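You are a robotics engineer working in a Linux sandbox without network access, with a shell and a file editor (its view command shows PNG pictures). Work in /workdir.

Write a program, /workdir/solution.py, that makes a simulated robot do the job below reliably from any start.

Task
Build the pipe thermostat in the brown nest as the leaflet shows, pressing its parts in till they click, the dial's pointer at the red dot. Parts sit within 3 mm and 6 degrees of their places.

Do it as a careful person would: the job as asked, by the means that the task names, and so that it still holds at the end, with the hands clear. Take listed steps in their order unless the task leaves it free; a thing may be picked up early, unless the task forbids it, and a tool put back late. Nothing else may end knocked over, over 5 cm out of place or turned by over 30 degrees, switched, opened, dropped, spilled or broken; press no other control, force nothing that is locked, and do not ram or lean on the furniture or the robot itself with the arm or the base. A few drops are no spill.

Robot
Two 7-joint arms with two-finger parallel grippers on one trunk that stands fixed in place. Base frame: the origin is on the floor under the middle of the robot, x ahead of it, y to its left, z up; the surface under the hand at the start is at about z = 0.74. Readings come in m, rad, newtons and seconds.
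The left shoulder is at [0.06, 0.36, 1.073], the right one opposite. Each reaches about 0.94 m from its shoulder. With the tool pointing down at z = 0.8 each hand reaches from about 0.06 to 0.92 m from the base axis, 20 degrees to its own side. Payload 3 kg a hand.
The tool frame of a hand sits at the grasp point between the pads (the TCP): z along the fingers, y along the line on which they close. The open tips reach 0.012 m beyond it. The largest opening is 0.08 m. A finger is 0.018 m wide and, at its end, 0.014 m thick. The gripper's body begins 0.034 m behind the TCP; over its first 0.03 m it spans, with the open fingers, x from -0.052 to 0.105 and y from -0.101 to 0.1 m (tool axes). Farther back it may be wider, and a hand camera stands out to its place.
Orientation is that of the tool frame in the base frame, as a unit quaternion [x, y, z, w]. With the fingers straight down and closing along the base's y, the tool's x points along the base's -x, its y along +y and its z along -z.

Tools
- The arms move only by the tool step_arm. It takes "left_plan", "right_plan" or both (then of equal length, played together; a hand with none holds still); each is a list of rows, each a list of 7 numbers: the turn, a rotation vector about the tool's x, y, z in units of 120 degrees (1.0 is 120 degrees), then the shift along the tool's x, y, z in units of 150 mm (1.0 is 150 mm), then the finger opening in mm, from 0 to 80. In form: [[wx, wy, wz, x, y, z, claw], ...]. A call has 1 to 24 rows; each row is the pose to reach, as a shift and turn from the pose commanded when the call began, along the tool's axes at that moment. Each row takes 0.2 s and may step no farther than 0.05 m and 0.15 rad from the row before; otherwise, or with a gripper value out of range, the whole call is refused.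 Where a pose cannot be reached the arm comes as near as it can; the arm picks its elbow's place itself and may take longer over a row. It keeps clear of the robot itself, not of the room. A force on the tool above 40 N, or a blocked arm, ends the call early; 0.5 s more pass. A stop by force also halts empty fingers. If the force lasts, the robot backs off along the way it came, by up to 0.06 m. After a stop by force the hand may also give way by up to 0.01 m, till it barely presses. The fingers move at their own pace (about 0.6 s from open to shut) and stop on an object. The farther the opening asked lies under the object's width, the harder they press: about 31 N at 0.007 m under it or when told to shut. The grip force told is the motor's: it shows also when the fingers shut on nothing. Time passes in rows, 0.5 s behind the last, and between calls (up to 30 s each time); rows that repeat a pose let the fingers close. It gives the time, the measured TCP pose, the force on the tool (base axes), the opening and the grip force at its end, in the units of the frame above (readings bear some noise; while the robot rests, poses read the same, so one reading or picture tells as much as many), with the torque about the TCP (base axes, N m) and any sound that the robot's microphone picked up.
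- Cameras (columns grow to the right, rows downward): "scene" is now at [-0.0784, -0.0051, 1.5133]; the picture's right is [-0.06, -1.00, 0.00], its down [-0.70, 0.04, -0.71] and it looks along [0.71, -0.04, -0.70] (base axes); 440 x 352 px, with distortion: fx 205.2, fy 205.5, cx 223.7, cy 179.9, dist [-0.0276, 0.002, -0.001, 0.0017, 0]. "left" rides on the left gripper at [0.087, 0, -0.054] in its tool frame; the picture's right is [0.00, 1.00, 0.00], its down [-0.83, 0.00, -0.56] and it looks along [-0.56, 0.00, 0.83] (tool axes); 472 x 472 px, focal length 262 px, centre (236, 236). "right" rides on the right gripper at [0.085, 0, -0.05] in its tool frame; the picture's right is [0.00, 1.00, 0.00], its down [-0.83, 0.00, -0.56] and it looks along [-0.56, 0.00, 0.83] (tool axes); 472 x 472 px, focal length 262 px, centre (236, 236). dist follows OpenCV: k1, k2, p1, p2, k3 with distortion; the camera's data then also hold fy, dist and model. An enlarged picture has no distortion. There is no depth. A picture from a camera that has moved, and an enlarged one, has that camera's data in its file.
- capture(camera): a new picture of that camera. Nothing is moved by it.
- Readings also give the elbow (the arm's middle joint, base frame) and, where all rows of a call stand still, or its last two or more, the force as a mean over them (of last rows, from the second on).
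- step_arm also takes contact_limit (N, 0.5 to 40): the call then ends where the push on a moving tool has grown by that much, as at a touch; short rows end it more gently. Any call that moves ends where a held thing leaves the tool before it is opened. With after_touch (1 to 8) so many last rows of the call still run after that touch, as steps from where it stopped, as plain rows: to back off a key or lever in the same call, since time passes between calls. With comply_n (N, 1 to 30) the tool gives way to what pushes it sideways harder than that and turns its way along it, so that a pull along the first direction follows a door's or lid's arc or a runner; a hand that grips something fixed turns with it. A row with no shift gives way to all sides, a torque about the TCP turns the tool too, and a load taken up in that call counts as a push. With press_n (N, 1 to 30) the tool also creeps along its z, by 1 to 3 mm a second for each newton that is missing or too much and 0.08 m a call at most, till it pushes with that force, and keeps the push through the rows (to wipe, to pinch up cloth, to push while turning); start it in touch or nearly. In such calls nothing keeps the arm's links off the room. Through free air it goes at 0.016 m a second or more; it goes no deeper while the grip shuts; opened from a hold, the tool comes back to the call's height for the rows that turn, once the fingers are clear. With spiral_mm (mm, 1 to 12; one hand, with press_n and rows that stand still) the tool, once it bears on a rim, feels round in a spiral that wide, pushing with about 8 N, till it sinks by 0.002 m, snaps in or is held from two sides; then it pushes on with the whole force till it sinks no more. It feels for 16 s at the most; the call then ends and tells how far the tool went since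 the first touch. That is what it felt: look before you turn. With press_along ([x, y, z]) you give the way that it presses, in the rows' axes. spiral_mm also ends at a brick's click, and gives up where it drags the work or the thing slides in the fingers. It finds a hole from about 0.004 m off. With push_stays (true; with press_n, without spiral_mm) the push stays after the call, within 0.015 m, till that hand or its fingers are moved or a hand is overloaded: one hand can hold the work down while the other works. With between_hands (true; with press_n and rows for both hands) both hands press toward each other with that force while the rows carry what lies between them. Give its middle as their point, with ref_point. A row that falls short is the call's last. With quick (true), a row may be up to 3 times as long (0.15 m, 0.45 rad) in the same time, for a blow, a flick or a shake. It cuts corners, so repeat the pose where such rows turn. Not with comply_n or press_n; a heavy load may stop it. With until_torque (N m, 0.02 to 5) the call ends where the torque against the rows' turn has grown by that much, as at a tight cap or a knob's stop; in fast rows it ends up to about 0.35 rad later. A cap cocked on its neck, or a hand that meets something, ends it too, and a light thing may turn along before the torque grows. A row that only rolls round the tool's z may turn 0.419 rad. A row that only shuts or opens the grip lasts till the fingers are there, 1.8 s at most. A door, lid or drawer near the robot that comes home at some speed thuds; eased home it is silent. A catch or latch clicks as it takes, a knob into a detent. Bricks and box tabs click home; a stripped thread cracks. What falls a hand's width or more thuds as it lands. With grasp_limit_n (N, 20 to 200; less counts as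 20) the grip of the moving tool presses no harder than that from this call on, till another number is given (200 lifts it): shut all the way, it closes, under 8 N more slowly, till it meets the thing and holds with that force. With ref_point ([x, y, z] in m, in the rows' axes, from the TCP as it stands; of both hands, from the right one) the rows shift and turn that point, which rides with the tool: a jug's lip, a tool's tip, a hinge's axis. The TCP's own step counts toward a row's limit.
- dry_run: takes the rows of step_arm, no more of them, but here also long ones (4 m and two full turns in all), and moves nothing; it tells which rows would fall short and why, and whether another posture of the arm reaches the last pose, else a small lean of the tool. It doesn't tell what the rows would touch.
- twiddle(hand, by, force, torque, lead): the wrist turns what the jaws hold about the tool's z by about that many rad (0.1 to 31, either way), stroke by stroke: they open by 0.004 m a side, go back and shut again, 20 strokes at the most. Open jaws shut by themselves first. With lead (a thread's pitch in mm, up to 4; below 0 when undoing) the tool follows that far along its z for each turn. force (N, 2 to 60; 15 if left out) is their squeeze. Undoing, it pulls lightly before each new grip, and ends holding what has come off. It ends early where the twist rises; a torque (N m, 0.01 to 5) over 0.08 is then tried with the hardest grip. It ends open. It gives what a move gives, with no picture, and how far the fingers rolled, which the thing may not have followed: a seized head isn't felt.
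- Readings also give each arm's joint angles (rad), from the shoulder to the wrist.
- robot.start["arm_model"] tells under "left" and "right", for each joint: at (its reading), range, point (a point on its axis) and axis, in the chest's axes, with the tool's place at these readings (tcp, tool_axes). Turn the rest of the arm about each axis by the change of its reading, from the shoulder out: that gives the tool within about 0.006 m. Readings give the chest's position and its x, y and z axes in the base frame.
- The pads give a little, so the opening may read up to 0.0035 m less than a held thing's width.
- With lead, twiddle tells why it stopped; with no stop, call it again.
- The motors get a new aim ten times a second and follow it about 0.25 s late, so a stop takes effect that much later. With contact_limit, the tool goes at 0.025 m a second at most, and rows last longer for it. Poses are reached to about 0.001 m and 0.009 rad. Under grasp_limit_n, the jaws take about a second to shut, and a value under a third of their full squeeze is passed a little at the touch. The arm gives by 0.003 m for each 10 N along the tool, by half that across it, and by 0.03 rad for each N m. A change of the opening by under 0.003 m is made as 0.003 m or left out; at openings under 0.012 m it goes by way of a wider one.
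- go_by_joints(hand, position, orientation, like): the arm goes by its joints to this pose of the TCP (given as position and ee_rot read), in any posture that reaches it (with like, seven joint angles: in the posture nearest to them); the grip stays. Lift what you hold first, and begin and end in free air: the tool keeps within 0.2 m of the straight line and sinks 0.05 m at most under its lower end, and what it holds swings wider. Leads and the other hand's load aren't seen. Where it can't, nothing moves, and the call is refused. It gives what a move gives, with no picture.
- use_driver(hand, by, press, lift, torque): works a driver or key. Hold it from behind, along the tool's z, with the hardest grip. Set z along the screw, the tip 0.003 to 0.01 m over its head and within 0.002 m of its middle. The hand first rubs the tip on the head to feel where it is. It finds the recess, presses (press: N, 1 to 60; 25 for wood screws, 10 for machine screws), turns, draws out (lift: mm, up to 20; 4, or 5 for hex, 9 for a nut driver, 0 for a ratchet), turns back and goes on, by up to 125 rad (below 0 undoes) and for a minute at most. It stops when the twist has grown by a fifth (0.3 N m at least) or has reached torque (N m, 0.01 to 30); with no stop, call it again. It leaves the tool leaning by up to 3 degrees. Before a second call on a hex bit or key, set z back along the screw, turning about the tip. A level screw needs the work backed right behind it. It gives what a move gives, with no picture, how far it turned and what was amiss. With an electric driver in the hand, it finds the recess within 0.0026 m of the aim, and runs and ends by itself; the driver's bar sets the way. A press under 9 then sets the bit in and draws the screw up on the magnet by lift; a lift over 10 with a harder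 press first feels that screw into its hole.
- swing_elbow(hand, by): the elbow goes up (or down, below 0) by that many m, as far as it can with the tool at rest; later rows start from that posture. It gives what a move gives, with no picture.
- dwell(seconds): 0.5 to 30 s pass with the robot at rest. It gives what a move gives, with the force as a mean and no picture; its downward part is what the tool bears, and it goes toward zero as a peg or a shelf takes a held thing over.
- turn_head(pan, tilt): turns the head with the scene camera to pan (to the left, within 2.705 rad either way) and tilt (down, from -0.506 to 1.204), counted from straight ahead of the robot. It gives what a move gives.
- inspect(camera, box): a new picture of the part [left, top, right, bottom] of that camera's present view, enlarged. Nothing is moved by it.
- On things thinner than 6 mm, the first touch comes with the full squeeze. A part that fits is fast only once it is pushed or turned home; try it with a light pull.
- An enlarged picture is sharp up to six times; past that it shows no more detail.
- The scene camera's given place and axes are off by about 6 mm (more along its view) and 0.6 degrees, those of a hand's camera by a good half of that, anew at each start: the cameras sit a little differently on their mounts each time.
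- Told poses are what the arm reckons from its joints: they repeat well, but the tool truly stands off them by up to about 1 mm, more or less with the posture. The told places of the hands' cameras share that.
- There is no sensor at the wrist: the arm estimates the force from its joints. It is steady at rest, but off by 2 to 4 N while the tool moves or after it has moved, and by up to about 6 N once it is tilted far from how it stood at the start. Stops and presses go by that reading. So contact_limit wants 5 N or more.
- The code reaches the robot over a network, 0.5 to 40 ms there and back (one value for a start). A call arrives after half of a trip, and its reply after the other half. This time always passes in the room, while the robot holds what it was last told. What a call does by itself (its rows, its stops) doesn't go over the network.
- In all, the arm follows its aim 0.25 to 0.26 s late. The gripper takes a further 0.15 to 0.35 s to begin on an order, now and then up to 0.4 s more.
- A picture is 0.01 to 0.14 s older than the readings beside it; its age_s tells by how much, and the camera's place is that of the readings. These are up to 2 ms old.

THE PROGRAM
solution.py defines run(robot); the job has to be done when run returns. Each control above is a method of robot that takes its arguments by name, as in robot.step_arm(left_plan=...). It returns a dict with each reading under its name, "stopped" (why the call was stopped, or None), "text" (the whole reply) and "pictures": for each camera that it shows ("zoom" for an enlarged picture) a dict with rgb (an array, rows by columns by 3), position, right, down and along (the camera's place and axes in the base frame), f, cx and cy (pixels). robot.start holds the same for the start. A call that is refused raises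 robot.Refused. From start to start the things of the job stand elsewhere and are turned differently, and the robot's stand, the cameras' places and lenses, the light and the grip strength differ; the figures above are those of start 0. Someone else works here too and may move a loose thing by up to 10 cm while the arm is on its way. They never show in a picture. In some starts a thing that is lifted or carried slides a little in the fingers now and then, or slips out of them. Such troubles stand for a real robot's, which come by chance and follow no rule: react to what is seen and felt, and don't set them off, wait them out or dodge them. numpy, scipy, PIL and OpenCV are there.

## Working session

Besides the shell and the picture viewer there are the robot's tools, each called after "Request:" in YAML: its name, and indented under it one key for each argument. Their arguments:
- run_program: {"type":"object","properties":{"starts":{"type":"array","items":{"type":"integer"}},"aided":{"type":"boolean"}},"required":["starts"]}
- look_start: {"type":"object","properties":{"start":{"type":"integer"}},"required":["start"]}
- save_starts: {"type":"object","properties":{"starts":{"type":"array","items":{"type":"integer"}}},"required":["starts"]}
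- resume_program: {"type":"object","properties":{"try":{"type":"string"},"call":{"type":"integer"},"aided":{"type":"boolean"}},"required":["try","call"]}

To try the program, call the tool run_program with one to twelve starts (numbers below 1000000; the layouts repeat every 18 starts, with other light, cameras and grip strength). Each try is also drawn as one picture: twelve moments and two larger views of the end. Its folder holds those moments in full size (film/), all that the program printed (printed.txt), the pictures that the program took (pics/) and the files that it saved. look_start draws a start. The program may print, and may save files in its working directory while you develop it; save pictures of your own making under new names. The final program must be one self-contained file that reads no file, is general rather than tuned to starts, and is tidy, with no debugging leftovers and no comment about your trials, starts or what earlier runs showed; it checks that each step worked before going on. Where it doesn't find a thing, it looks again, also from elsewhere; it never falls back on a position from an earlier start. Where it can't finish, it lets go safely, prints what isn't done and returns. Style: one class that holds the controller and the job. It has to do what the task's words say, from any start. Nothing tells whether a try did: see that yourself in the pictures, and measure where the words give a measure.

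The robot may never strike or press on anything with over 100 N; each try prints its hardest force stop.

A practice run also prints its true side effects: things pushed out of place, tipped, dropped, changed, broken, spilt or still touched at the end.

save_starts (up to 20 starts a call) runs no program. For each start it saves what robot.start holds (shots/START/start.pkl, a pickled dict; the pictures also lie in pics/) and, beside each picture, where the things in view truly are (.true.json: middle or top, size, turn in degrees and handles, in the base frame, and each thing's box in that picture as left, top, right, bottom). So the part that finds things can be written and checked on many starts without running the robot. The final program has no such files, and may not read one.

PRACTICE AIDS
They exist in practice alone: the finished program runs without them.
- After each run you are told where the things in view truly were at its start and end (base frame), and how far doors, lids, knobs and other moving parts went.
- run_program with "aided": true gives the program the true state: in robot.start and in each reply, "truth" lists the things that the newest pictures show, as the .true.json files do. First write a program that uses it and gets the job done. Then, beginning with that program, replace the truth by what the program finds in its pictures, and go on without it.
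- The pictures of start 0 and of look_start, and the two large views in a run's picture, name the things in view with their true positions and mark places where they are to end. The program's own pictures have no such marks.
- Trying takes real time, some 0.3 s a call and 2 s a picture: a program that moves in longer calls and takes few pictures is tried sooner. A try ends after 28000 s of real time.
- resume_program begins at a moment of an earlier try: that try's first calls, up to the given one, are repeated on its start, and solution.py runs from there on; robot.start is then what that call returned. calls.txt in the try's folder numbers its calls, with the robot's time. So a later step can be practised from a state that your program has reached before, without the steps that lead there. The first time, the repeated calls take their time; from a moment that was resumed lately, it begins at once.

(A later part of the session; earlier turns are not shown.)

```bash
cd /workdir && ls && ls dev src runs && cat src/a_geom.py src/a_parts.py
```

```text
dev
grid.py
kin0.py
lib0.py
mont.py
ortho.py
pics
runs
shots
solution.py
src
start0
view
dev:
all.pkl
build.py
dims.pkl
dims.py
exp1.py
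exp2.py
exp3.py
exp4.py
fit_all.py
fit_pad.py
init.pkl
init.py
lib.py
mounts.pkl
padfit.py
padfit2.py
pm.py
pm2.py
proxy.py
rect.py
show.py
t_cal.py
t_cal2.py
t_cal3.py
t_col.py
t_cov.py
t_grips.py
t_ik.py
t_leaf.py
t_plan.py
t_scan.py

runs:
002_start1
003_start0
004_start0
005_start0
006_start0
007_start0
008_start0
009_start0
010_start18
010_start19
010_start20
010_start21
010_start22
010_start23
010_start24
010_start25
010_start26
011_start27
011_start28
011_start29
011_start30
011_start31
011_start32
011_start33
011_start34
011_start35
012_start18
012_start19
012_start23
013_start18
013_start19
013_start20
013_start21
013_start22
013_start23
013_start24
013_start25
013_start26
014_start27
014_start28
014_start29
014_start30
014_start31
014_start32
014_start33
014_start34
014_start35
015_start18
016_start18
017_start18

src:
a_geom.py
a_parts.py
b_init.py
c_vision.py
d_arm.py
e_world.py
f_survey.py
g_plan.py
h_job.py
"""Builds the pipe thermostat in its nest.

Every part is known by its shape.  The hand cameras fit these shapes to what they see, a planner
picks grips that the arms can reach, and each part is pressed home and checked before the next.
Lengths are in metres, except in the shapes and grips, which are given in millimetres.
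"""
from types import SimpleNamespace as Record

import cv2
import numpy as np
from scipy.spatial.transform import Rotation

MM = 0.001
DEG = np.pi / 180
X, Y, Z = np.eye(3)
HANDS = ("left", "right")
SIDES = (-1, 1)
TABLE_Z = 0.74
MAP_CORNER, MAP_SIZE = np.array([0.2, -0.8]), (1100, 1600)  # the map of the bench has cells of 1 mm
UNSEEN, BEHIND, CLUTTER, BARE = range(4)  # what the pictures tell of a cell
GAP = 3 * MM  # between an open finger and the part
COLOURS = {"table": (110, 150, 130), "black": (42, 43, 47), "white": (195, 198, 192), "brown": (88, 62, 50),
           "nest": (140, 88, 62), "orange": (200, 112, 52), "brass": (150, 132, 50), "red": (180, 60, 60),
           "steel": (135, 145, 148)}


# ---------------------------------------------------------------------------------- poses

def pose(shift=(0, 0, 0), turn=(0, 0, 0)):
    """The 4 x 4 pose with this shift and this rotation vector or matrix."""
    result = np.eye(4)
    turn = np.array(turn, float)
    result[:3, :3] = turn if turn.ndim == 2 else Rotation.from_rotvec(turn).as_matrix()
    result[:3, 3] = shift
    return result


def inverse(t):
    return pose(-t[:3, :3].T @ t[:3, 3], t[:3, :3].T)


def moved(t, points):
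    return np.asarray(points) @ t[:3, :3].T + t[:3, 3]


def carried(poses, points):
    """The points as each of many poses carries them."""
    return points @ poses[:, :3, :3].transpose(0, 2, 1) + poses[:, None, :3, 3]


def raised(t, height):
    return pose(Z * height) @ t


def twist(t):
    """Shift and rotation vector of a pose, as six numbers."""
    return np.r_[t[:3, 3], Rotation.from_matrix(t[:3, :3]).as_rotvec()]


def unit(vectors):
    return vectors / (np.linalg.norm(vectors, axis=-1, keepdims=True) + 1e-12)


# --------------------------------------------------------------------------------- shapes

def loft(rings, colour, rounding=0.0):
    """A convex body through rings of corners: its corners, face planes and edges."""
    rings = np.array(rings, float) * MM
    count, size = rings.shape[:2]
    corners = rings.reshape(-1, 3)
    index = np.arange(count * size).reshape(count, size)
    faces = [index[0], index[-1]] + [index[[k, k, k + 1, k + 1], [i, (i + 1) % size, (i + 1) % size, i]]
                                     for k in range(count - 1) for i in range(size)]
    planes, sides = [], {}
    for face in faces:
        ring = corners[face] - corners[face].mean(0)
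        normal = np.cross(ring, np.roll(ring, -1, 0)).sum(0)
        normal /= np.linalg.norm(normal) * np.sign(normal @ (corners[face].mean(0) - corners.mean(0)))
        planes.append(np.r_[normal, -normal @ corners[face].mean(0)])
        for a, b in zip(face, np.roll(face, -1)):
            sides.setdefault((min(a, b), max(a, b)), []).append(normal)
    edges = [(corners[a], corners[b], *normals) for (a, b), normals in sides.items()]
    return Record(corners=corners, planes=np.array(planes), edges=edges, colour=colour, under=None,
                  rounding=rounding * MM)


def decal(outline, normal, colour, under):
    """A flat patch of one colour on a face of another."""
    corners = np.array(outline, float) * MM
    edges = [(a, b, normal, unit(np.cross(b - a, normal)) * np.sign(np.cross(b - a, normal) @ (a - corners.mean(0))))
             for a, b in zip(corners, np.roll(corners, -1, 0))]
    return Record(corners=corners, planes=None, edges=edges, colour=colour, under=under, rounding=0.0)


def screen(body):
    """A body that hides things, but whose own edges are not looked for."""
    body.edges = []
    return body


def rectangle(a0, a1, b0, b1, level, axis=2, radius=0.0):
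    """Outline across an axis; a and b are the other two axes in their order."""
    outline = np.array([(a1, b1), (a0, b1), (a0, b0), (a1, b0)], float)
    if radius:
        angles = (np.arange(4)[:, None] + np.linspace(0, 1, 4)) * np.pi / 2
        centres = outline - radius * np.sign(outline - outline.mean(0))
        outline = (centres[:, None] + radius * np.stack([np.cos(angles), np.sin(angles)], -1)).reshape(-1, 2)
    return np.insert(outline, axis, level, axis=1)


def circle(a, b, radius, level, axis=2, sides=24):
    angles = np.arange(sides) * 2 * np.pi / sides
    return np.insert(np.c_[a + radius * np.cos(angles), b + radius * np.sin(angles)], axis, level, axis=1)


def box(x0, x1, y0, y1, z0, z1, colour, rounding=0.0, radius=0.0):
    return loft([rectangle(x0, x1, y0, y1, z, 2, radius) for z in (z0, z1)], colour, rounding)


def lathe(profile, colour, a=0.0, b=0.0, axis=2):
    return loft([circle(a, b, radius, level, axis) for radius, level in profile], colour)


def rail(axis, start, end, profile, colour):
    """A bar along x or y with a cross-section of (sideways, height) corners."""
    return loft([np.insert(np.array(profile, float), axis, level, axis=1) for level in (start, end)], colour)


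def fence(x, half_x, half_y, thick, z0, z1, bevel, colour, gap=0.0, outward=False):
    """Four bevelled walls round a pocket; the wall at +x may have a gap."""
    def section(inner, side):
        inside, outside = inner, inner + side * thick
        if outward:
            inside, outside, side = outside, inside, -side
        return [(inside, z0), (outside, z0), (outside, z1), (inside + side * bevel, z1), (inside, z1 - bevel)]

    wide = half_y + thick
    ends = [(-wide, -gap), (gap, wide)] if gap else [(-wide, wide)]
    return ([rail(0, x - half_x, x + half_x, section(side * half_y, side), colour) for side in SIDES]
            + [rail(1, -wide, wide, section(x - half_x, -1), colour)]
            + [rail(1, a, b, section(x + half_x, 1), colour) for a, b in ends])


def depth_in(body, points):
    """How deep each point lies in a convex body; below zero outside it."""
    return -(points @ body.planes[:, :3].T + body.planes[:, 3]).max(-1)


def shape(pieces, spacing, backdrop="table"):
    """Joins bodies and decals into one shape with sample points along the edges that lie bare."""
    names = list(COLOURS)
    bodies = [piece for piece in pieces if piece.planes is not None]
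    table = []
    for piece in pieces:
        rows = []
        for a, b, first, second in piece.edges:
            count = max(1, int(np.linalg.norm(b - a) / (spacing * MM) + 0.41))
            tail = [*unit(b - a), *first, *second, piece.rounding, names.index(piece.colour),
                    names.index(piece.under) if piece.under else -1]
            rows += [[*(a + (b - a) * (k + 0.5) / count), *tail] for k in range(count)]
        rows = np.reshape(rows, (-1, 15))
        for body in bodies:
            if piece.under is None and body is not piece and body.colour == piece.colour:
                for out, back in ((slice(6, 9), slice(9, 12)), (slice(9, 12), slice(6, 9))):
                    aside = unit(rows[:, back] - rows[:, out] * (rows[:, out] * rows[:, back]).sum(1, keepdims=True))
                    rows = rows[depth_in(body, rows[:, :3] + 0.02 * MM * (rows[:, out] - 4 * aside)) < 0]
        table.append(rows)
    rows = np.vstack(table)
    corners = np.vstack([body.corners for body in bodies])
    return Record(points=rows[:, :3], along=rows[:, 3:6], first=rows[:, 6:9], second=rows[:, 9:12],
                  rounding=rows[:, 12], colour=rows[:, 13].astype(int), under=rows[:, 14].astype(int),
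                  bodies=bodies, planes=np.vstack([body.planes for body in bodies]),
                  starts=np.cumsum([0] + [len(body.planes) for body in bodies[:-1]]),
                  body_colours=np.array([names.index(body.colour) for body in bodies]),
                  backdrop=names.index(backdrop), corners=corners, low=corners.min(0), high=corners.max(0),
                  middle=(corners.min(0) + corners.max(0)) / 2,
                  radius=np.linalg.norm(np.ptp(corners, axis=0)) / 2)


def cast(things, eye, targets):
    """Distance from the eye to the first body on the ray through each target, and that body's colour."""
    rays = unit(targets - eye)
    depth, colour = np.full(len(rays), np.inf), np.zeros(len(rays), int)
    for form, place in things:
        near = np.flatnonzero(np.linalg.norm(np.cross(rays, moved(place, form.middle) - eye), axis=1) < form.radius)
        offset = (moved(inverse(place), eye) @ form.planes[:, :3].T + form.planes[:, 3])[None]
        slope = rays[near] @ place[:3, :3] @ form.planes[:, :3].T
        slope[np.abs(slope) < 1e-9] = 1e-9
        crossing = -offset / slope
        enter = np.maximum.reduceat(np.where(slope < 0, crossing, -np.inf), form.starts, axis=1)
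        leave = np.minimum.reduceat(np.where(slope > 0, crossing, np.inf), form.starts, axis=1)
        enter[(enter > leave) | (enter < 0)] = np.inf
        nearer = enter.min(1) < depth[near]
        depth[near[nearer]], colour[near[nearer]] = enter.min(1)[nearer], form.body_colours[enter.argmin(1)][nearer]
    return depth, colour


def project(view, points):
    local = moved(inverse(view.pose), points)
    return view.centre + view.f * local[..., :2] / np.maximum(local[..., 2:], 1e-3)


def on_level(view, pixels, z):
    """Where the rays through these pixels meet the level z."""
    rays = np.insert((np.asarray(pixels, float) - view.centre) / view.f, 2, 1.0, axis=-1) @ view.pose[:3, :3].T
    return view.pose[:3, 3] + rays * (z - view.pose[2, 3]) / np.minimum(rays[..., 2:], -1e-3)


def silhouette(things, view, margin=0):
    """The pixels that these things cover in a view."""
    mask = np.zeros(view.rgb.shape[:2], np.uint8)
    for form, place in things:
        for body in form.bodies:
            pixels = np.clip(project(view, moved(place, body.corners)), -2e4, 2e4)
            cv2.fillConvexPoly(mask, cv2.convexHull(np.round(pixels).astype(np.int32)), 1)
    return widened(mask, margin) > 0


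def widened(image, radius):
    return cv2.dilate(image, cv2.getStructuringElement(cv2.MORPH_ELLIPSE, (2 * int(radius) + 1,) * 2))


def map_grid():
    return np.moveaxis(np.mgrid[:MAP_SIZE[0], :MAP_SIZE[1]], 0, -1) * MM + MAP_CORNER


def cells(points):
    """The cells of the bench's map that these points lie over."""
    index = np.clip(((points[..., :2] - MAP_CORNER) / MM + 0.5).astype(np.int32), 0, np.array(MAP_SIZE) - 1)
    return index[..., 0], index[..., 1]


def resting(form, turn, where, yaw):
    """The pose of a shape that lies on the bench, turned so, with its middle over a point."""
    place = pose(turn=Z * yaw) @ pose(turn=turn)
    middle = moved(place, form.middle)
    return pose([where[0] - middle[0], where[1] - middle[1], TABLE_Z - moved(place, form.corners)[:, 2].min()]) @ place


def tones(rgb):
    """Brightness, redness and yellowness on a log scale, so that steps do not depend on the light."""
    r, g, b = np.moveaxis(np.log(np.asarray(rgb, np.float32) + 18), -1, 0)
    return np.stack([(r + g + b) / 3, 2.5 * (r - g), 1.2 * (g - b)], -1)


def shades(tone):
    """Sorts tones, taken relative to the table's, into table (0), dark (1), light (2) and brown (3)."""
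    return np.select([tone[..., 1] < 0.25, tone[..., 1] > 0.9, tone[..., 0] > 0], [0, 3, 2], 1)


TONES = tones(list(COLOURS.values()))


# ------------------------------------------------------------------------------ the things

def nest_shape():
    screws = [decal(circle(81 * a, 45 * b, 3.95, 10.4, sides=12), Z, "steel", "nest") for a in SIDES for b in SIDES]
    return shape([box(-87.7, 87.7, -51.8, 51.8, 0, 10, "nest", 0.8), *screws,
                  *fence(0, 56.4, 26.4, 6.1, 10, 16, 2, "nest", 11)], 2.0)


def leaflet_shape():
    return shape([box(0, 5, -210, 210, z, z + 9.9, "white") for z in np.arange(30) * 9.9], 6.0)


def base_shape():
    def flank(z):
        return np.vstack([rectangle(-56, 56, -26, 26, z, 2, 3.8)[:8], [(-56, 19.7, z), (56, 19.7, z)]])

    return shape([box(-56, 56, -26, 26, 0, 4, "black", radius=3.8), box(55, 66, -10, 10, 0, 9, "black", 0.8),
                  *[loft([flank(z) * (1, side, 1) for z in (4, 9)], "black") for side in SIDES],
                  *[box(49.7 * side, 56 * side, -19.7, 19.7, 4, 9, "black") for side in SIDES],
                  *fence(0, 49.7, 19.7, 3, 9, 16, 1.2, "black", 7.2, outward=True),
                  *fence(-26, 20.3, 14.3, 2.8, 4, 10, 1.5, "black", 4.4), *fence(32, 9.3, 15.3, 2.8, 4, 10, 1.5, "black"),
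                  lathe([(8.9, 4), (8.9, 12)], "black", 10),
                  decal(rectangle(-42.1, -9.9, -10.1, 10.1, 4.1), Z, "orange", "black")], 1.5)


def switch_shape():
    tabs = [decal(rectangle(4.7 * side, 11 * side, 11, 19, 20.2, 0), X, "brass", "brown") for side in SIDES]
    return shape([box(-20, 20, -14, 14, 0, 22, "brown", 1), box(19, 24, -3.9, 3.9, 0, 8, "brown", 0.5), *tabs,
                  lathe([(6, 22), (6, 25.1)], "brass"), lathe([(2.8, 25.1), (2.8, 41), (1.9, 42)], "brass")], 0.8)


def terminal_shape():
    marks = []
    for side in SIDES:
        for y in (-10, 0, 10):
            marks += [decal(rectangle(y - 2.65, y + 2.65, 9.7, 15, 9.05 * side, 0), side * X, "black", "white"),
                      decal(circle(4.6 * side, y, 2.8, 22.3, sides=12), Z, "brass", "white")]
    return shape([box(-9, 9, -15, 15, 0, 22, "white", 0.8), *marks], 0.8)


def pilot_shape():
    return shape([lathe([(4.95, 0), (6.05, 1.1), (6.05, 28)], "white"),
                  lathe([(6.05, 28), (6.05, 34.15), (3.9, 36.6)], "orange")], 0.8)


def grommet_shape():
    return shape([*[box(2 * side, 5.2 * side, -10, 10, 0, 18.8, "black", 1) for side in SIDES],
                  box(-2, 2, -6.7, 6.7, 0, 17.7, "black"), lathe([(7.85, 5.2), (5.3, 14)], "black", 0, 8.4, 0)], 0.7)


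def cover_shape():
    return shape([box(-56, 56, -26, 26, 0, 28, "white", radius=3.8), decal(circle(-26, 0, 4.9, 28), Z, "black", "white"),
                  decal(circle(10, 0, 6.9, 28), Z, "black", "white"),
                  decal(circle(-26, 21, 2.4, 28, sides=12), Z, "red", "white")], 1.5)


def dial_shape():
    return shape([lathe([(15.75, 0), (15.75, 14.05), (14.8, 15.25)], "black"),
                  decal(rectangle(-1.26, 1.26, 1.9, 14.65, 15.35), Z, "white", "black")], 0.7)


def finger_shape(opening):
    """The two grooved pads and the fingers behind them, in the tool's frame."""
    tip = [(4.43 + 4.35 * np.cos(a), 7.37 + 4.35 * np.sin(a)) for a in np.linspace(0, np.pi / 2, 4)]
    outline = [(8.78, -5.8), *tip, *[(-x, z) for x, z in tip[::-1]], (-8.78, -5.8)]

    def ring(corners, y, mirror=1):
        return np.insert(np.array(corners) * (mirror, 1), 1, side * (opening / MM / 2 + y), axis=1)

    def quarters(groove):
        return ([(8.78, 3 + groove), *tip, (groove, 11.72), (groove, 3 + groove)],
                [(8.78, 3 - groove), (8.78, -5.8), (groove, -5.8), (groove, 3 - groove)])

    def band(z, inner, outer, half):
        return rectangle(-half, half, side * (opening / MM / 2 + inner), side * (opening / MM / 2 + outer), z)

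    pieces = []
    for side in SIDES:
        pieces += [loft([ring(face, 0, mirror), ring(foot, 1.54, mirror)], "black")
                   for face, foot in zip(quarters(2.2), quarters(0)) for mirror in SIDES]
        pieces += [loft([ring(outline, 1.54), ring(outline, 9.5)], "black"),
                   screen(loft([ring(outline, 9.5), ring(outline, 14.3)], "steel")),
                   screen(loft([band(-5.8, 8.5, 16, 8.8), band(-24, 17, 28, 10.5)], "black")),
                   screen(loft([band(-24, 8, 28, 10.5), band(-36, 0, 28, 10.5)], "steel"))]
    return shape(pieces, 0.7, backdrop="steel")


def hand_points(width):
    """Points over the hand that opens from this width: fine ones on the fingers, coarse ones on its body."""
    def block(xs, ys, zs):
        return np.stack(np.meshgrid(xs, ys, zs), -1).reshape(-1, 3)

    tip = [(8.8, z) for z in (-6, -3, 0, 3, 6)] + [(8.6, 8.8), (7.5, 10.6), (5.5, 11.8), (3, 12), (1, 12)]
    finger = [(x * side, y, z) for x, z in tip for side in SIDES for y in np.linspace(0.8, 14.3 + GAP / MM, 7)]
    for z, inner, outer in ((-9, 9, 18), (-13, 11, 21), (-18, 13, 24), (-24, 8, 28), (-30, 2, 28)):
        finger += list(block((-10.5, -3.5, 3.5, 10.5), np.linspace(inner, outer + GAP / MM, 4), z))
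    finger = np.array(finger) + Y * width / MM / 2
    across = np.linspace(-102, 102, 21)
    body = [block((-22, -11, 0, 11, 22), across, -34), block((-29, 29), across, (-50, -70, -95)),
            block((-14, 0, 14), (-102, 102), (-50, -70, -95)), block((-52, -42, -32), (-18, -6, 6, 18), (-45, -60, -90)),
            *[block(x, (-21, -10, 0, 10, 21), z) for x, z in ((94, -48.6), (86, -54), (78, -59), (102, -61), (111, -74),
                                                               (95, -90), (64, -66), (50, -66), (38, -66))]]
    return Record(fine=np.vstack([finger, finger * (1, -1, 1)]) * MM, coarse=np.vstack(body) * MM)


def grips_of(form, holds):
    """All tool poses on a part for its holds: closing axis, width, middle, and how far the pads may sit back."""
    angles = (np.arange(4)[:, None] * 90 + [-35, -30, -20, -10, 0, 10, 20, 30, 35, 45]).ravel() * DEG
    groups = []
    for axis, width, middle, backs in holds:
        points, poses, costs = hand_points(width * MM), [], []
        own = np.vstack([points.fine, points.coarse])
        start = unit(np.cross(axis, Z if abs(axis[2]) < 0.5 else X))
        for angle in angles:
            way = Rotation.from_rotvec(axis * angle).apply(start)
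            for side in SIDES:
                for back in backs:
                    poses.append(pose((np.array(middle) - way * (back + 3)) * MM,
                                      np.c_[np.cross(side * axis, way), side * axis, way]))
                    costs.append(0.03 * back)
        poses = np.array(poses)
        cloud = carried(poses, own)
        free = np.all([depth_in(body, cloud).max(1) < -0.3 * MM for body in form.bodies], axis=0)
        groups.append(Record(width=width * MM, points=points, poses=poses[free], costs=np.array(costs)[free]))
    return groups


def thing(name, form, ups, seat=(0, 0, 0), holds=(), symmetry=1):
    """A thing of the job; ups are its own axes that can point up when it lies on the bench."""
    return Record(name=name, form=form, seat=pose(np.array(seat) * MM), grips=grips_of(form, holds), place=None,
                  rests=[Rotation.align_vectors([Z], [up])[0].as_matrix() for up in ups], home=False, support=0.0,
                  alike=np.array([pose(turn=Z * 2 * np.pi * k / symmetry) for k in range(symmetry)]))


def part_list():
    """The parts in the leaflet's order, with their seats in the nest's frame."""
    spokes = [np.array([np.cos(a), np.sin(a), 0]) for a in np.arange(12) * 15 * DEG]
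    near, deep = range(0, 7, 2), range(2, 13, 2)
    return [
        thing("base shell", base_shape(), [Z], (0, 0, 10), [(Y, 45.4, (0, 0, 18.2), np.arange(1, 6) * 0.7)]),
        thing("switch", switch_shape(), [Y, Z, -Y, X], (-26, 0, 14),
              [(Y, 28, (0, 0, 12), deep), (X, 40, (0, 0, 14), deep), (Z, 22, (-15.8, 0, 11), near)]),
        thing("terminal block", terminal_shape(), [X, Z, Y, -Z], (32, 0, 14),
              [(Y, 30, (0, 0, 11), deep), (X, 18, (0, 0, 11), range(2, 15, 2)), (Z, 22, (0, 0, 11), deep)], 2),
        thing("pilot light", pilot_shape(), [X, Z], (10, 0, 14),
              [(Y, 12, (0, 0, 22), deep), (Z, 36.6, (0, 0, 18.3), (4, 5, 6, 7))], 24),
        thing("grommet", grommet_shape(), [Z, X, Y, -Y, -Z], (51.2, 0, 19),
              [(Y, 20, (0, 0, 9.4), deep), (X, 19.2, (4.4, 0, 8.4), near), (Z, 18.8, (0, 0, 9.4), near)]),
        thing("cover", cover_shape(), [Z], (0, 0, 19), [(Y, 52, (0, 0, 16), deep)]),
        thing("dial", dial_shape(), [Z], (-26, 0, 47.5), [(axis, 31.4, (0, 0, 8), (2, 4, 6)) for axis in spokes])]
```

```bash
cd /workdir && cat src/b_init.py src/c_vision.py src/d_arm.py
```

```text
STRETCHED = 0.6
OUTLOOKS = [("right", 0.69, 0.0, 1.03, 0), ("right", 0.69, -0.3, 1.03, 0), ("left", 0.69, 0.3, 1.03, 0),
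            ("left", 0.74, 0.14, 1.04, 0), ("right", 0.74, -0.16, 1.04, 0), ("right", 0.66, -0.42, 1.0, -30),
            ("left", 0.62, 0.0, 0.94, 0), ("left", 0.66, 0.34, 0.98, 20)]
WALL_FROM_NEST = 0.555
FARTHEST = 0.97  # no hand reaches a part farther ahead
HOVER, LOW = 0.05, 0.015
LYING = (0.005, 0.005, 0.001, 0.004, 0.004, 0.2)
HELD = (0.002, 0.0005, 0.001, 0.01, 0.08, 0.015)
FIXED = (0.002, 0.002, 0.001, 0.004, 0.004, 0.02)


def upright(yaw=0.0, tilt=0.0):
    """A tool pointing down; at yaw 0 its camera is on the robot's side, and a tilt raises the camera."""
    return pose(turn=Z * yaw) @ pose(turn=Y * (np.pi + tilt))


class ThermostatBuilder:
    def __init__(self, robot):
        self.robot = robot
        self.state = dict(robot.start)
        self.aim = {hand: self.tool(hand) for hand in HANDS}
        self.opening = {hand: 0.08 for hand in HANDS}
        self.shoulder = {hand: np.array(robot.start["arm_model"][hand]["point"][0][:2]) for hand in HANDS}
        self.mount = {hand: np.eye(4) for hand in HANDS}
        self.lens = {}
        for hand in HANDS:
            view = self.as_view(hand, robot.start["pictures"][hand])
            self.lens[hand] = Record(on_tool=inverse(view.tool) @ view.told, f=view.f, centre=view.centre,
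                                     size=len(view.rgb))

        self.nest = thing("nest", nest_shape(), [Z])
        self.leaflet = thing("leaflet", leaflet_shape(), [np.array([-np.sin(27 * DEG), 0, np.cos(27 * DEG)])])
        self.parts = part_list()
        self.front = None
        self.ground = np.full(MAP_SIZE, UNSEEN, np.uint8)
        self.load = None
        self.chart()
    # ------------------------------------------------------------------------ fitting shapes

    @staticmethod
    def edge_points(form, place, eye, chosen):
        """The chosen edge samples in the room, moved onto the rounded surface, and their outward direction."""
        own_eye = moved(inverse(place), eye)
        points, first, second = form.points[chosen], form.first[chosen], form.second[chosen]
        sight = unit(own_eye - points)
        flat = form.under[chosen] >= 0
        rim = ~flat & ((sight * first).sum(1) * (sight * second).sum(1) < 0)
        across = unit(np.cross(form.along[chosen], sight))
        across *= np.sign((across * np.where(flat[:, None], second, first + second)).sum(1, keepdims=True))
        surface = np.where(rim[:, None], across, unit(first + second))
        points = points + form.rounding[chosen, None] * (surface - first - second)
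        return moved(place, points), across @ place[:3, :3].T

    def visible_edges(self, form, place, view, others=()):
        """Edge samples that the view shows, each with the step of tone that is expected across it."""
        eye = view.pose[:3, 3]
        sight = unit(moved(inverse(place), eye) - form.points)
        first, second = (sight * form.first).sum(1), (sight * form.second).sum(1)
        flat = form.under >= 0
        rim = ~flat & (first * second < 0)
        crease = ~flat & (np.minimum(first, second) > 0.05) & ((form.first * form.second).sum(1) < 0.8)
        chosen = np.flatnonzero(rim | crease | flat & (first > 0.2))
        points, across = self.edge_points(form, place, eye, chosen)
        pixels = project(view, points)
        distance = np.linalg.norm(points - eye, axis=1)
        things = [(form, place), *others]
        inner = cast(things, eye, points - 0.3 * MM * across)[0]
        outer, behind = cast(things, eye, points + 0.6 * MM * across)
        floor = (eye[2] - TABLE_Z) / np.maximum(unit(eye - points)[:, 2], 1e-3)
        behind = np.where(flat[chosen], form.under[chosen], np.where(outer < floor, behind, form.backdrop))
        keep = ((np.minimum(inner, outer) > distance - 2.5 * MM) & (inner < distance + 8 * MM)
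                & (pixels > 4).all(1) & (pixels < np.array(view.rgb.shape[1::-1]) - 5).all(1))
        normals = unit(project(view, points + 0.1 * MM * across) - pixels)
        tangents = unit(project(view, points + 0.1 * MM * form.along[chosen] @ place[:3, :3].T) - pixels)
        normals = unit(normals - tangents * (normals * tangents).sum(1, keepdims=True))
        step = np.where(crease[chosen, None], 0, TONES[behind] - TONES[form.colour[chosen]])
        return Record(chosen=chosen[keep], pixels=pixels[keep], normals=normals[keep], step=step[keep],
                      strong=np.abs(step[keep]).sum(1) > 0.1, scale=view.f / distance[keep])

    @staticmethod
    def measure_edges(view, edges, reach):
        """Looks up to reach across each edge; gives the offset in pixels and how clear the edge is."""
        pitch = max(0.5, reach * np.median(edges.scale) / 14)
        count = max(4, int(reach * np.median(edges.scale) / pitch + 1))
        half = max(1, int(round(2.0 / pitch)))
        offsets = np.arange(-count - half - 2, count + half + 3) * pitch
        line = edges.pixels[:, None] + offsets[:, None] * edges.normals[:, None]
        sideways = edges.normals[:, None, ::-1] * (1, -1) * max(1.2, pitch)
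        rgb = sum(cv2.remap(view.rgb, (line + k * sideways).astype(np.float32), None, cv2.INTER_LINEAR,
                            borderMode=cv2.BORDER_REPLICATE).astype(np.float32) for k in (-1, 0, 1)) / 3
        tone = tones(rgb)
        jump = (tone[:, 2 * half:] - tone[:, :-2 * half])[:, 2:-2]
        expected = edges.step / ((edges.step ** 2).sum(1, keepdims=True) + 1e-6)
        clear = np.where(edges.strong[:, None], np.einsum("nsc,nc->ns", jump, expected) / 0.5,
                         np.abs(jump[..., 0]) / 0.35)
        slope = np.linalg.norm(rgb[:, 2:] - rgb[:, :-2], axis=-1)[:, half - 1:len(offsets) - half - 1]
        peak = (slope[:, 2:-2] >= slope[:, 1:-3]) & (slope[:, 2:-2] >= slope[:, 3:-1])
        merit = np.tanh(np.maximum(clear, 0)) * peak * np.exp(-0.8 * (np.arange(-count, count + 1) / count) ** 2)
        best, rows = merit.argmax(1), np.arange(len(rgb))
        window = slope[rows[:, None], best[:, None] + np.arange(5)]
        window = (window - 0.7 * window.min(1, keepdims=True)) ** 2 + 1e-6
        offset = (best - count + window @ np.arange(-2, 3) / window.sum(1)) * pitch
        return offset, np.clip(clear[rows, best], 0, 1) * peak[rows, best]

    def fit(self, form, place, views, axes, spread, others=(), reaches=(2.5, 1.5, 0.8, 0.5, 0.5), prior=None):
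        """Moves a shape onto its edges in the views, held to a prior pose by a spread along the axes."""
        frame = pose(moved(place, form.middle), axes)
        start = place if prior is None else prior
        state = twist(inverse(frame) @ place @ inverse(start) @ frame)
        stiffness = np.diag(1 / np.square(spread))
        support = 0.0
        for reach in reaches:
            slopes, misses, weights, strong = [], [], [], []
            for view in views:
                edges = self.visible_edges(form, place, view, others)
                if len(edges.chosen) < 8:
                    continue
                offset, clear = self.measure_edges(view, edges, reach * MM)
                points = self.edge_points(form, place, view.pose[:3, 3], edges.chosen)[0]
                nudges = [frame @ pose(d[:3], d[3:]) @ inverse(frame) for d in np.eye(6) * 1e-5]
                slopes.append(np.stack([((project(view, moved(nudge, points)) - edges.pixels) * edges.normals).sum(1)
                                        for nudge in nudges], 1) * 1e5 / edges.scale[:, None])
                misses.append(offset / edges.scale)
                weights.append(clear)
                strong.append(np.where(edges.strong, np.maximum(0.4 * MM, 1.2 / edges.scale), 0))
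            if not slopes:
                return Record(place=place, support=0.0, seen=0)
            slopes, misses, clear, band = (np.concatenate(a) for a in (slopes, misses, weights, strong))
            weights = clear ** 2 * np.where(band > 0, 1, 0.25)
            weights *= 25 * len(views) / max(weights.sum(), 25) / (0.15 * MM) ** 2
            change = np.zeros(6)
            for width in (1.0, 0.6, 0.4, 0.3):
                robust = weights / (1 + ((misses - slopes @ change) / (width * reach * MM)) ** 2) ** 2
                change = np.linalg.solve(slopes.T @ (robust[:, None] * slopes) + stiffness,
                                         slopes.T @ (robust * misses) - stiffness @ state)
            state = state + change
            place = frame @ pose(state[:3], state[3:]) @ inverse(frame) @ start
            support = (clear * (np.abs(misses - slopes @ change) < band)).sum() / max((band > 0).sum(), 1)
        return Record(place=place, support=support, seen=int((band > 0).sum()))

    def search(self, form, places, view, radius, others=(), keep=4):
        """Slides each of the places across the picture by up to radius; gives those that match best."""
        middle = moved(places[0], form.middle)
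        scale = view.f / np.linalg.norm(middle - view.pose[:3, 3])
        shrink = min(1.0, 1 / (scale * max(0.6 * MM, form.radius / 45, radius / 40)))
        small = cv2.resize(view.rgb, None, fx=shrink, fy=shrink, interpolation=cv2.INTER_AREA)
        span = int(radius * scale * shrink) + 1
        tone = np.pad(tones(cv2.GaussianBlur(small.astype(np.float32), (0, 0), 0.7)),
                      ((span + 2,) * 2, (span + 2,) * 2, (0, 0)), mode="edge")
        rightward, downward = (np.gradient(tone, axis=axis) * 3 for axis in (1, 0))
        maps, found = {}, []
        for place in places:
            edges = self.visible_edges(form, place, view, others)
            strong = np.flatnonzero(edges.strong)
            strong = strong[::len(strong) // 150 + 1]
            total = np.zeros((2 * span + 1,) * 2, np.float32)
            for k in strong:
                way = int(round(np.arctan2(edges.normals[k, 1], edges.normals[k, 0]) * 8 / np.pi)) % 16
                key = (way, *edges.step[k])
                if key not in maps:
                    jump = rightward * np.cos(way * np.pi / 8) + downward * np.sin(way * np.pi / 8)
                    match = jump @ edges.step[k] / (edges.step[k] @ edges.step[k])
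                    maps[key] = np.clip(match / 0.5 - 0.1, 0, 1).astype(np.float32)
                u, v = ((edges.pixels[k] + 0.5) * shrink).astype(int) + 2
                total += maps[key][v:v + 2 * span + 1, u:u + 2 * span + 1]
            if len(strong) > 15:
                v, u = np.unravel_index(total.argmax(), total.shape)
                middle = moved(place, form.middle)
                there = on_level(view, project(view, middle) + (np.array([u, v]) - span) / shrink, middle[2])
                found.append((total[v, u] / len(strong), pose(there - middle) @ place))
        best = []
        for _, place in sorted(found, key=lambda item: -item[0]):
            if len(best) < keep and all(np.linalg.norm(twist(inverse(b) @ place)[3:]) > 20 * DEG for b in best):
                best.append(place)
        return best
    # --------------------------------------------------------------------------- kinematics

    def forward(self, hand, joints):
        """Tool poses, joint points and joint axes for rows of joint angles."""
        model = self.robot.start["arm_model"][hand]
        chest = np.array(self.robot.start["chest position"])
        turn, shift = np.tile(np.eye(3), (len(joints), 1, 1)), np.zeros((len(joints), 3))
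        points, axes = [], []
        for k, (point, axis) in enumerate(zip(np.array(model["point"]) + chest, unit(np.array(model["axis"])))):
            points.append(turn @ point + shift)
            axes.append(turn @ axis)
            turn = turn @ Rotation.from_rotvec(np.outer(joints[:, k] - model["at"][k], axis)).as_matrix()
            shift = points[-1] - turn @ point
        tools = np.tile(np.eye(4), (len(joints), 1, 1))
        tools[:, :3, :3] = turn @ Rotation.from_matrix(np.transpose(model["tool_axes"])).as_matrix()
        tools[:, :3, 3] = turn @ (model["tcp"] + chest) + shift
        return tools, np.stack(points, 1), np.stack(axes, 1)

    def postures(self, hand, tools):
        """Joint angles with the elbow upright for each tool pose, and whether the arm has room there."""
        tools = np.reshape(tools, (-1, 4, 4))
        limits = np.array(self.robot.start["arm_model"][hand]["range"])
        side = 1 if hand == "right" else -1
        bearing = np.arctan2(*(tools[:, :2, 3] - self.shoulder[hand]).T[::-1])
        joints = np.tile([0, 0.8, 0, 1.5, 0, 0.9, 0], (len(tools), 1))
        joints[:, 0] = side * bearing
        joints[:, 6] = side * (bearing - np.arctan2(-tools[:, 0, 1], tools[:, 1, 1]))
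        for _ in range(22):
            now, points, axes = self.forward(hand, joints)
            askew = Rotation.from_matrix(tools[:, :3, :3] @ now[:, :3, :3].transpose(0, 2, 1)).as_rotvec()
            miss = np.c_[tools[:, :3, 3] - now[:, :3, 3], 0.3 * askew]
            slope = np.concatenate([np.cross(axes, now[:, None, :3, 3] - points), 0.3 * axes], 2)
            slope[:, 2] = 0
            change = np.linalg.solve(slope @ slope.transpose(0, 2, 1) + 1e-4 * np.eye(7), slope @ miss[..., None])[..., 0]
            joints += change * 0.4 / np.maximum(np.abs(change).max(1, keepdims=True), 0.4)
            joints[:, 3] = np.maximum(joints[:, 3], STRETCHED - 0.05)
        joints[:, 6] = (joints[:, 6] - limits[6].mean() + np.pi) % (2 * np.pi) + limits[6].mean() - np.pi
        inside = ((joints > limits[:, 0] + 0.1) & (joints < limits[:, 1] - 0.1)).all(1)
        return joints, (inside & (np.linalg.norm(miss, axis=1) < 0.5 * MM) & (joints[:, 3] > STRETCHED)
                        & (joints[:, 5] > 0.15) & (np.abs(joints[:, 4]) < 1.7))

    # ------------------------------------------------------------------------------- moving

    def tool(self, hand):
        """The measured pose of a hand's tool."""
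        return pose(self.state[hand + "_position"], Rotation.from_quat(self.state[hand + "_ee_rot"]).as_matrix())

    def width(self, hand):
        return self.state[hand + "_gripper_width"]

    def force(self, hand):
        return np.array(self.state[hand + "_ft_force"])

    def play(self, hand, targets, **options):
        """Moves the tool through up to 24 poses; tells whether it got to the last."""
        rows = []
        for target in targets:
            step = twist(inverse(self.aim[hand]) @ target)
            rows.append([*(step[3:] / (120 * DEG)), *(step[:3] / 0.15), self.opening[hand] / MM])
        reply = self.robot.step_arm(**{hand + "_plan": np.array(rows).tolist()}, **options)
        self.state.update(reply)
        drifted = "press_n" in options or "comply_n" in options
        arrived = not reply["stopped"] and "out of reach" not in reply["text"]
        self.aim[hand] = targets[-1] if arrived and not drifted else self.tool(hand)
        return arrived

    def slide(self, hand, target, pace=0.02, rest=0, **options):
        """Moves the tool along a straight line, by pace a row at most."""
        while True:
            start = self.aim[hand]
            step = twist(inverse(start) @ target)
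            count = int(max(np.linalg.norm(step[:3]) / pace, np.linalg.norm(step[3:]) / 0.08)) + 1
            parts = np.minimum(np.arange(1, min(count + rest, 24) + 1) / count, 1)
            if not self.play(hand, [start @ pose(step[:3] * k, step[3:] * k) for k in parts], **options):
                return False
            if parts[-1] == 1:
                return True

    def settle(self, hand, target):
        """Takes the tool to a pose close by and makes up for what it falls short of it."""
        self.slide(hand, target, 0.005)
        for _ in range(3):
            miss = twist(inverse(self.tool(hand)) @ target)
            if np.linalg.norm(miss[:3]) < 0.3 * MM and np.linalg.norm(miss[3:]) < 0.3 * DEG:
                break
            self.slide(hand, self.aim[hand] @ pose(miss[:3], miss[3:]), 0.005)

    def set_fingers(self, hand, opening):
        if opening != self.opening[hand]:
            self.opening[hand] = opening
            self.play(hand, [self.aim[hand]] * 5)

    def swing(self, hand, target, joints):
        """One move by the joints; tells whether the tool arrived."""
        try:
            reply = self.robot.go_by_joints(hand=hand, position=target[:3, 3].tolist(), like=joints.tolist(),
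                                            orientation=Rotation.from_matrix(target[:3, :3]).as_quat().tolist())
        except self.robot.Refused:
            return False
        self.state.update(reply)
        arrived = not reply["stopped"] and np.linalg.norm(self.tool(hand)[:3, 3] - target[:3, 3]) < 3 * MM
        self.aim[hand] = target if arrived else self.tool(hand)
        return arrived

    # ----------------------------------------------------------------------------- pictures

    def as_view(self, hand, picture):
        """A picture with the camera's pose, corrected by what is known of its mount."""
        axes = Rotation.from_matrix(np.c_[picture["right"], picture["down"], picture["along"]]).as_matrix()
        told = pose(picture["position"], axes)
        return Record(rgb=np.ascontiguousarray(picture["rgb"]), told=told, pose=told @ self.mount[hand],
                      f=picture["f"], centre=np.array([picture["cx"], picture["cy"]]) - 0.5, tool=self.tool(hand))

    def enlarge(self, hand, box):
        return self.as_view(hand, self.robot.inspect(camera=hand, box=[int(v) for v in box])["pictures"]["zoom"])

    def photograph(self, hand, point, radius):
        """An enlarged picture of the ball round a point."""
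        lens = self.lens[hand]
        view = Record(pose=self.tool(hand) @ lens.on_tool @ self.mount[hand], f=lens.f, centre=lens.centre)
        half = int(np.clip(lens.f * radius / moved(inverse(view.pose), point)[2], lens.size / 12, lens.size / 2))
        u, v = np.clip(project(view, point), half, lens.size - half).astype(int)
        return self.enlarge(hand, (u - half, v - half, u + half, v + half))
```

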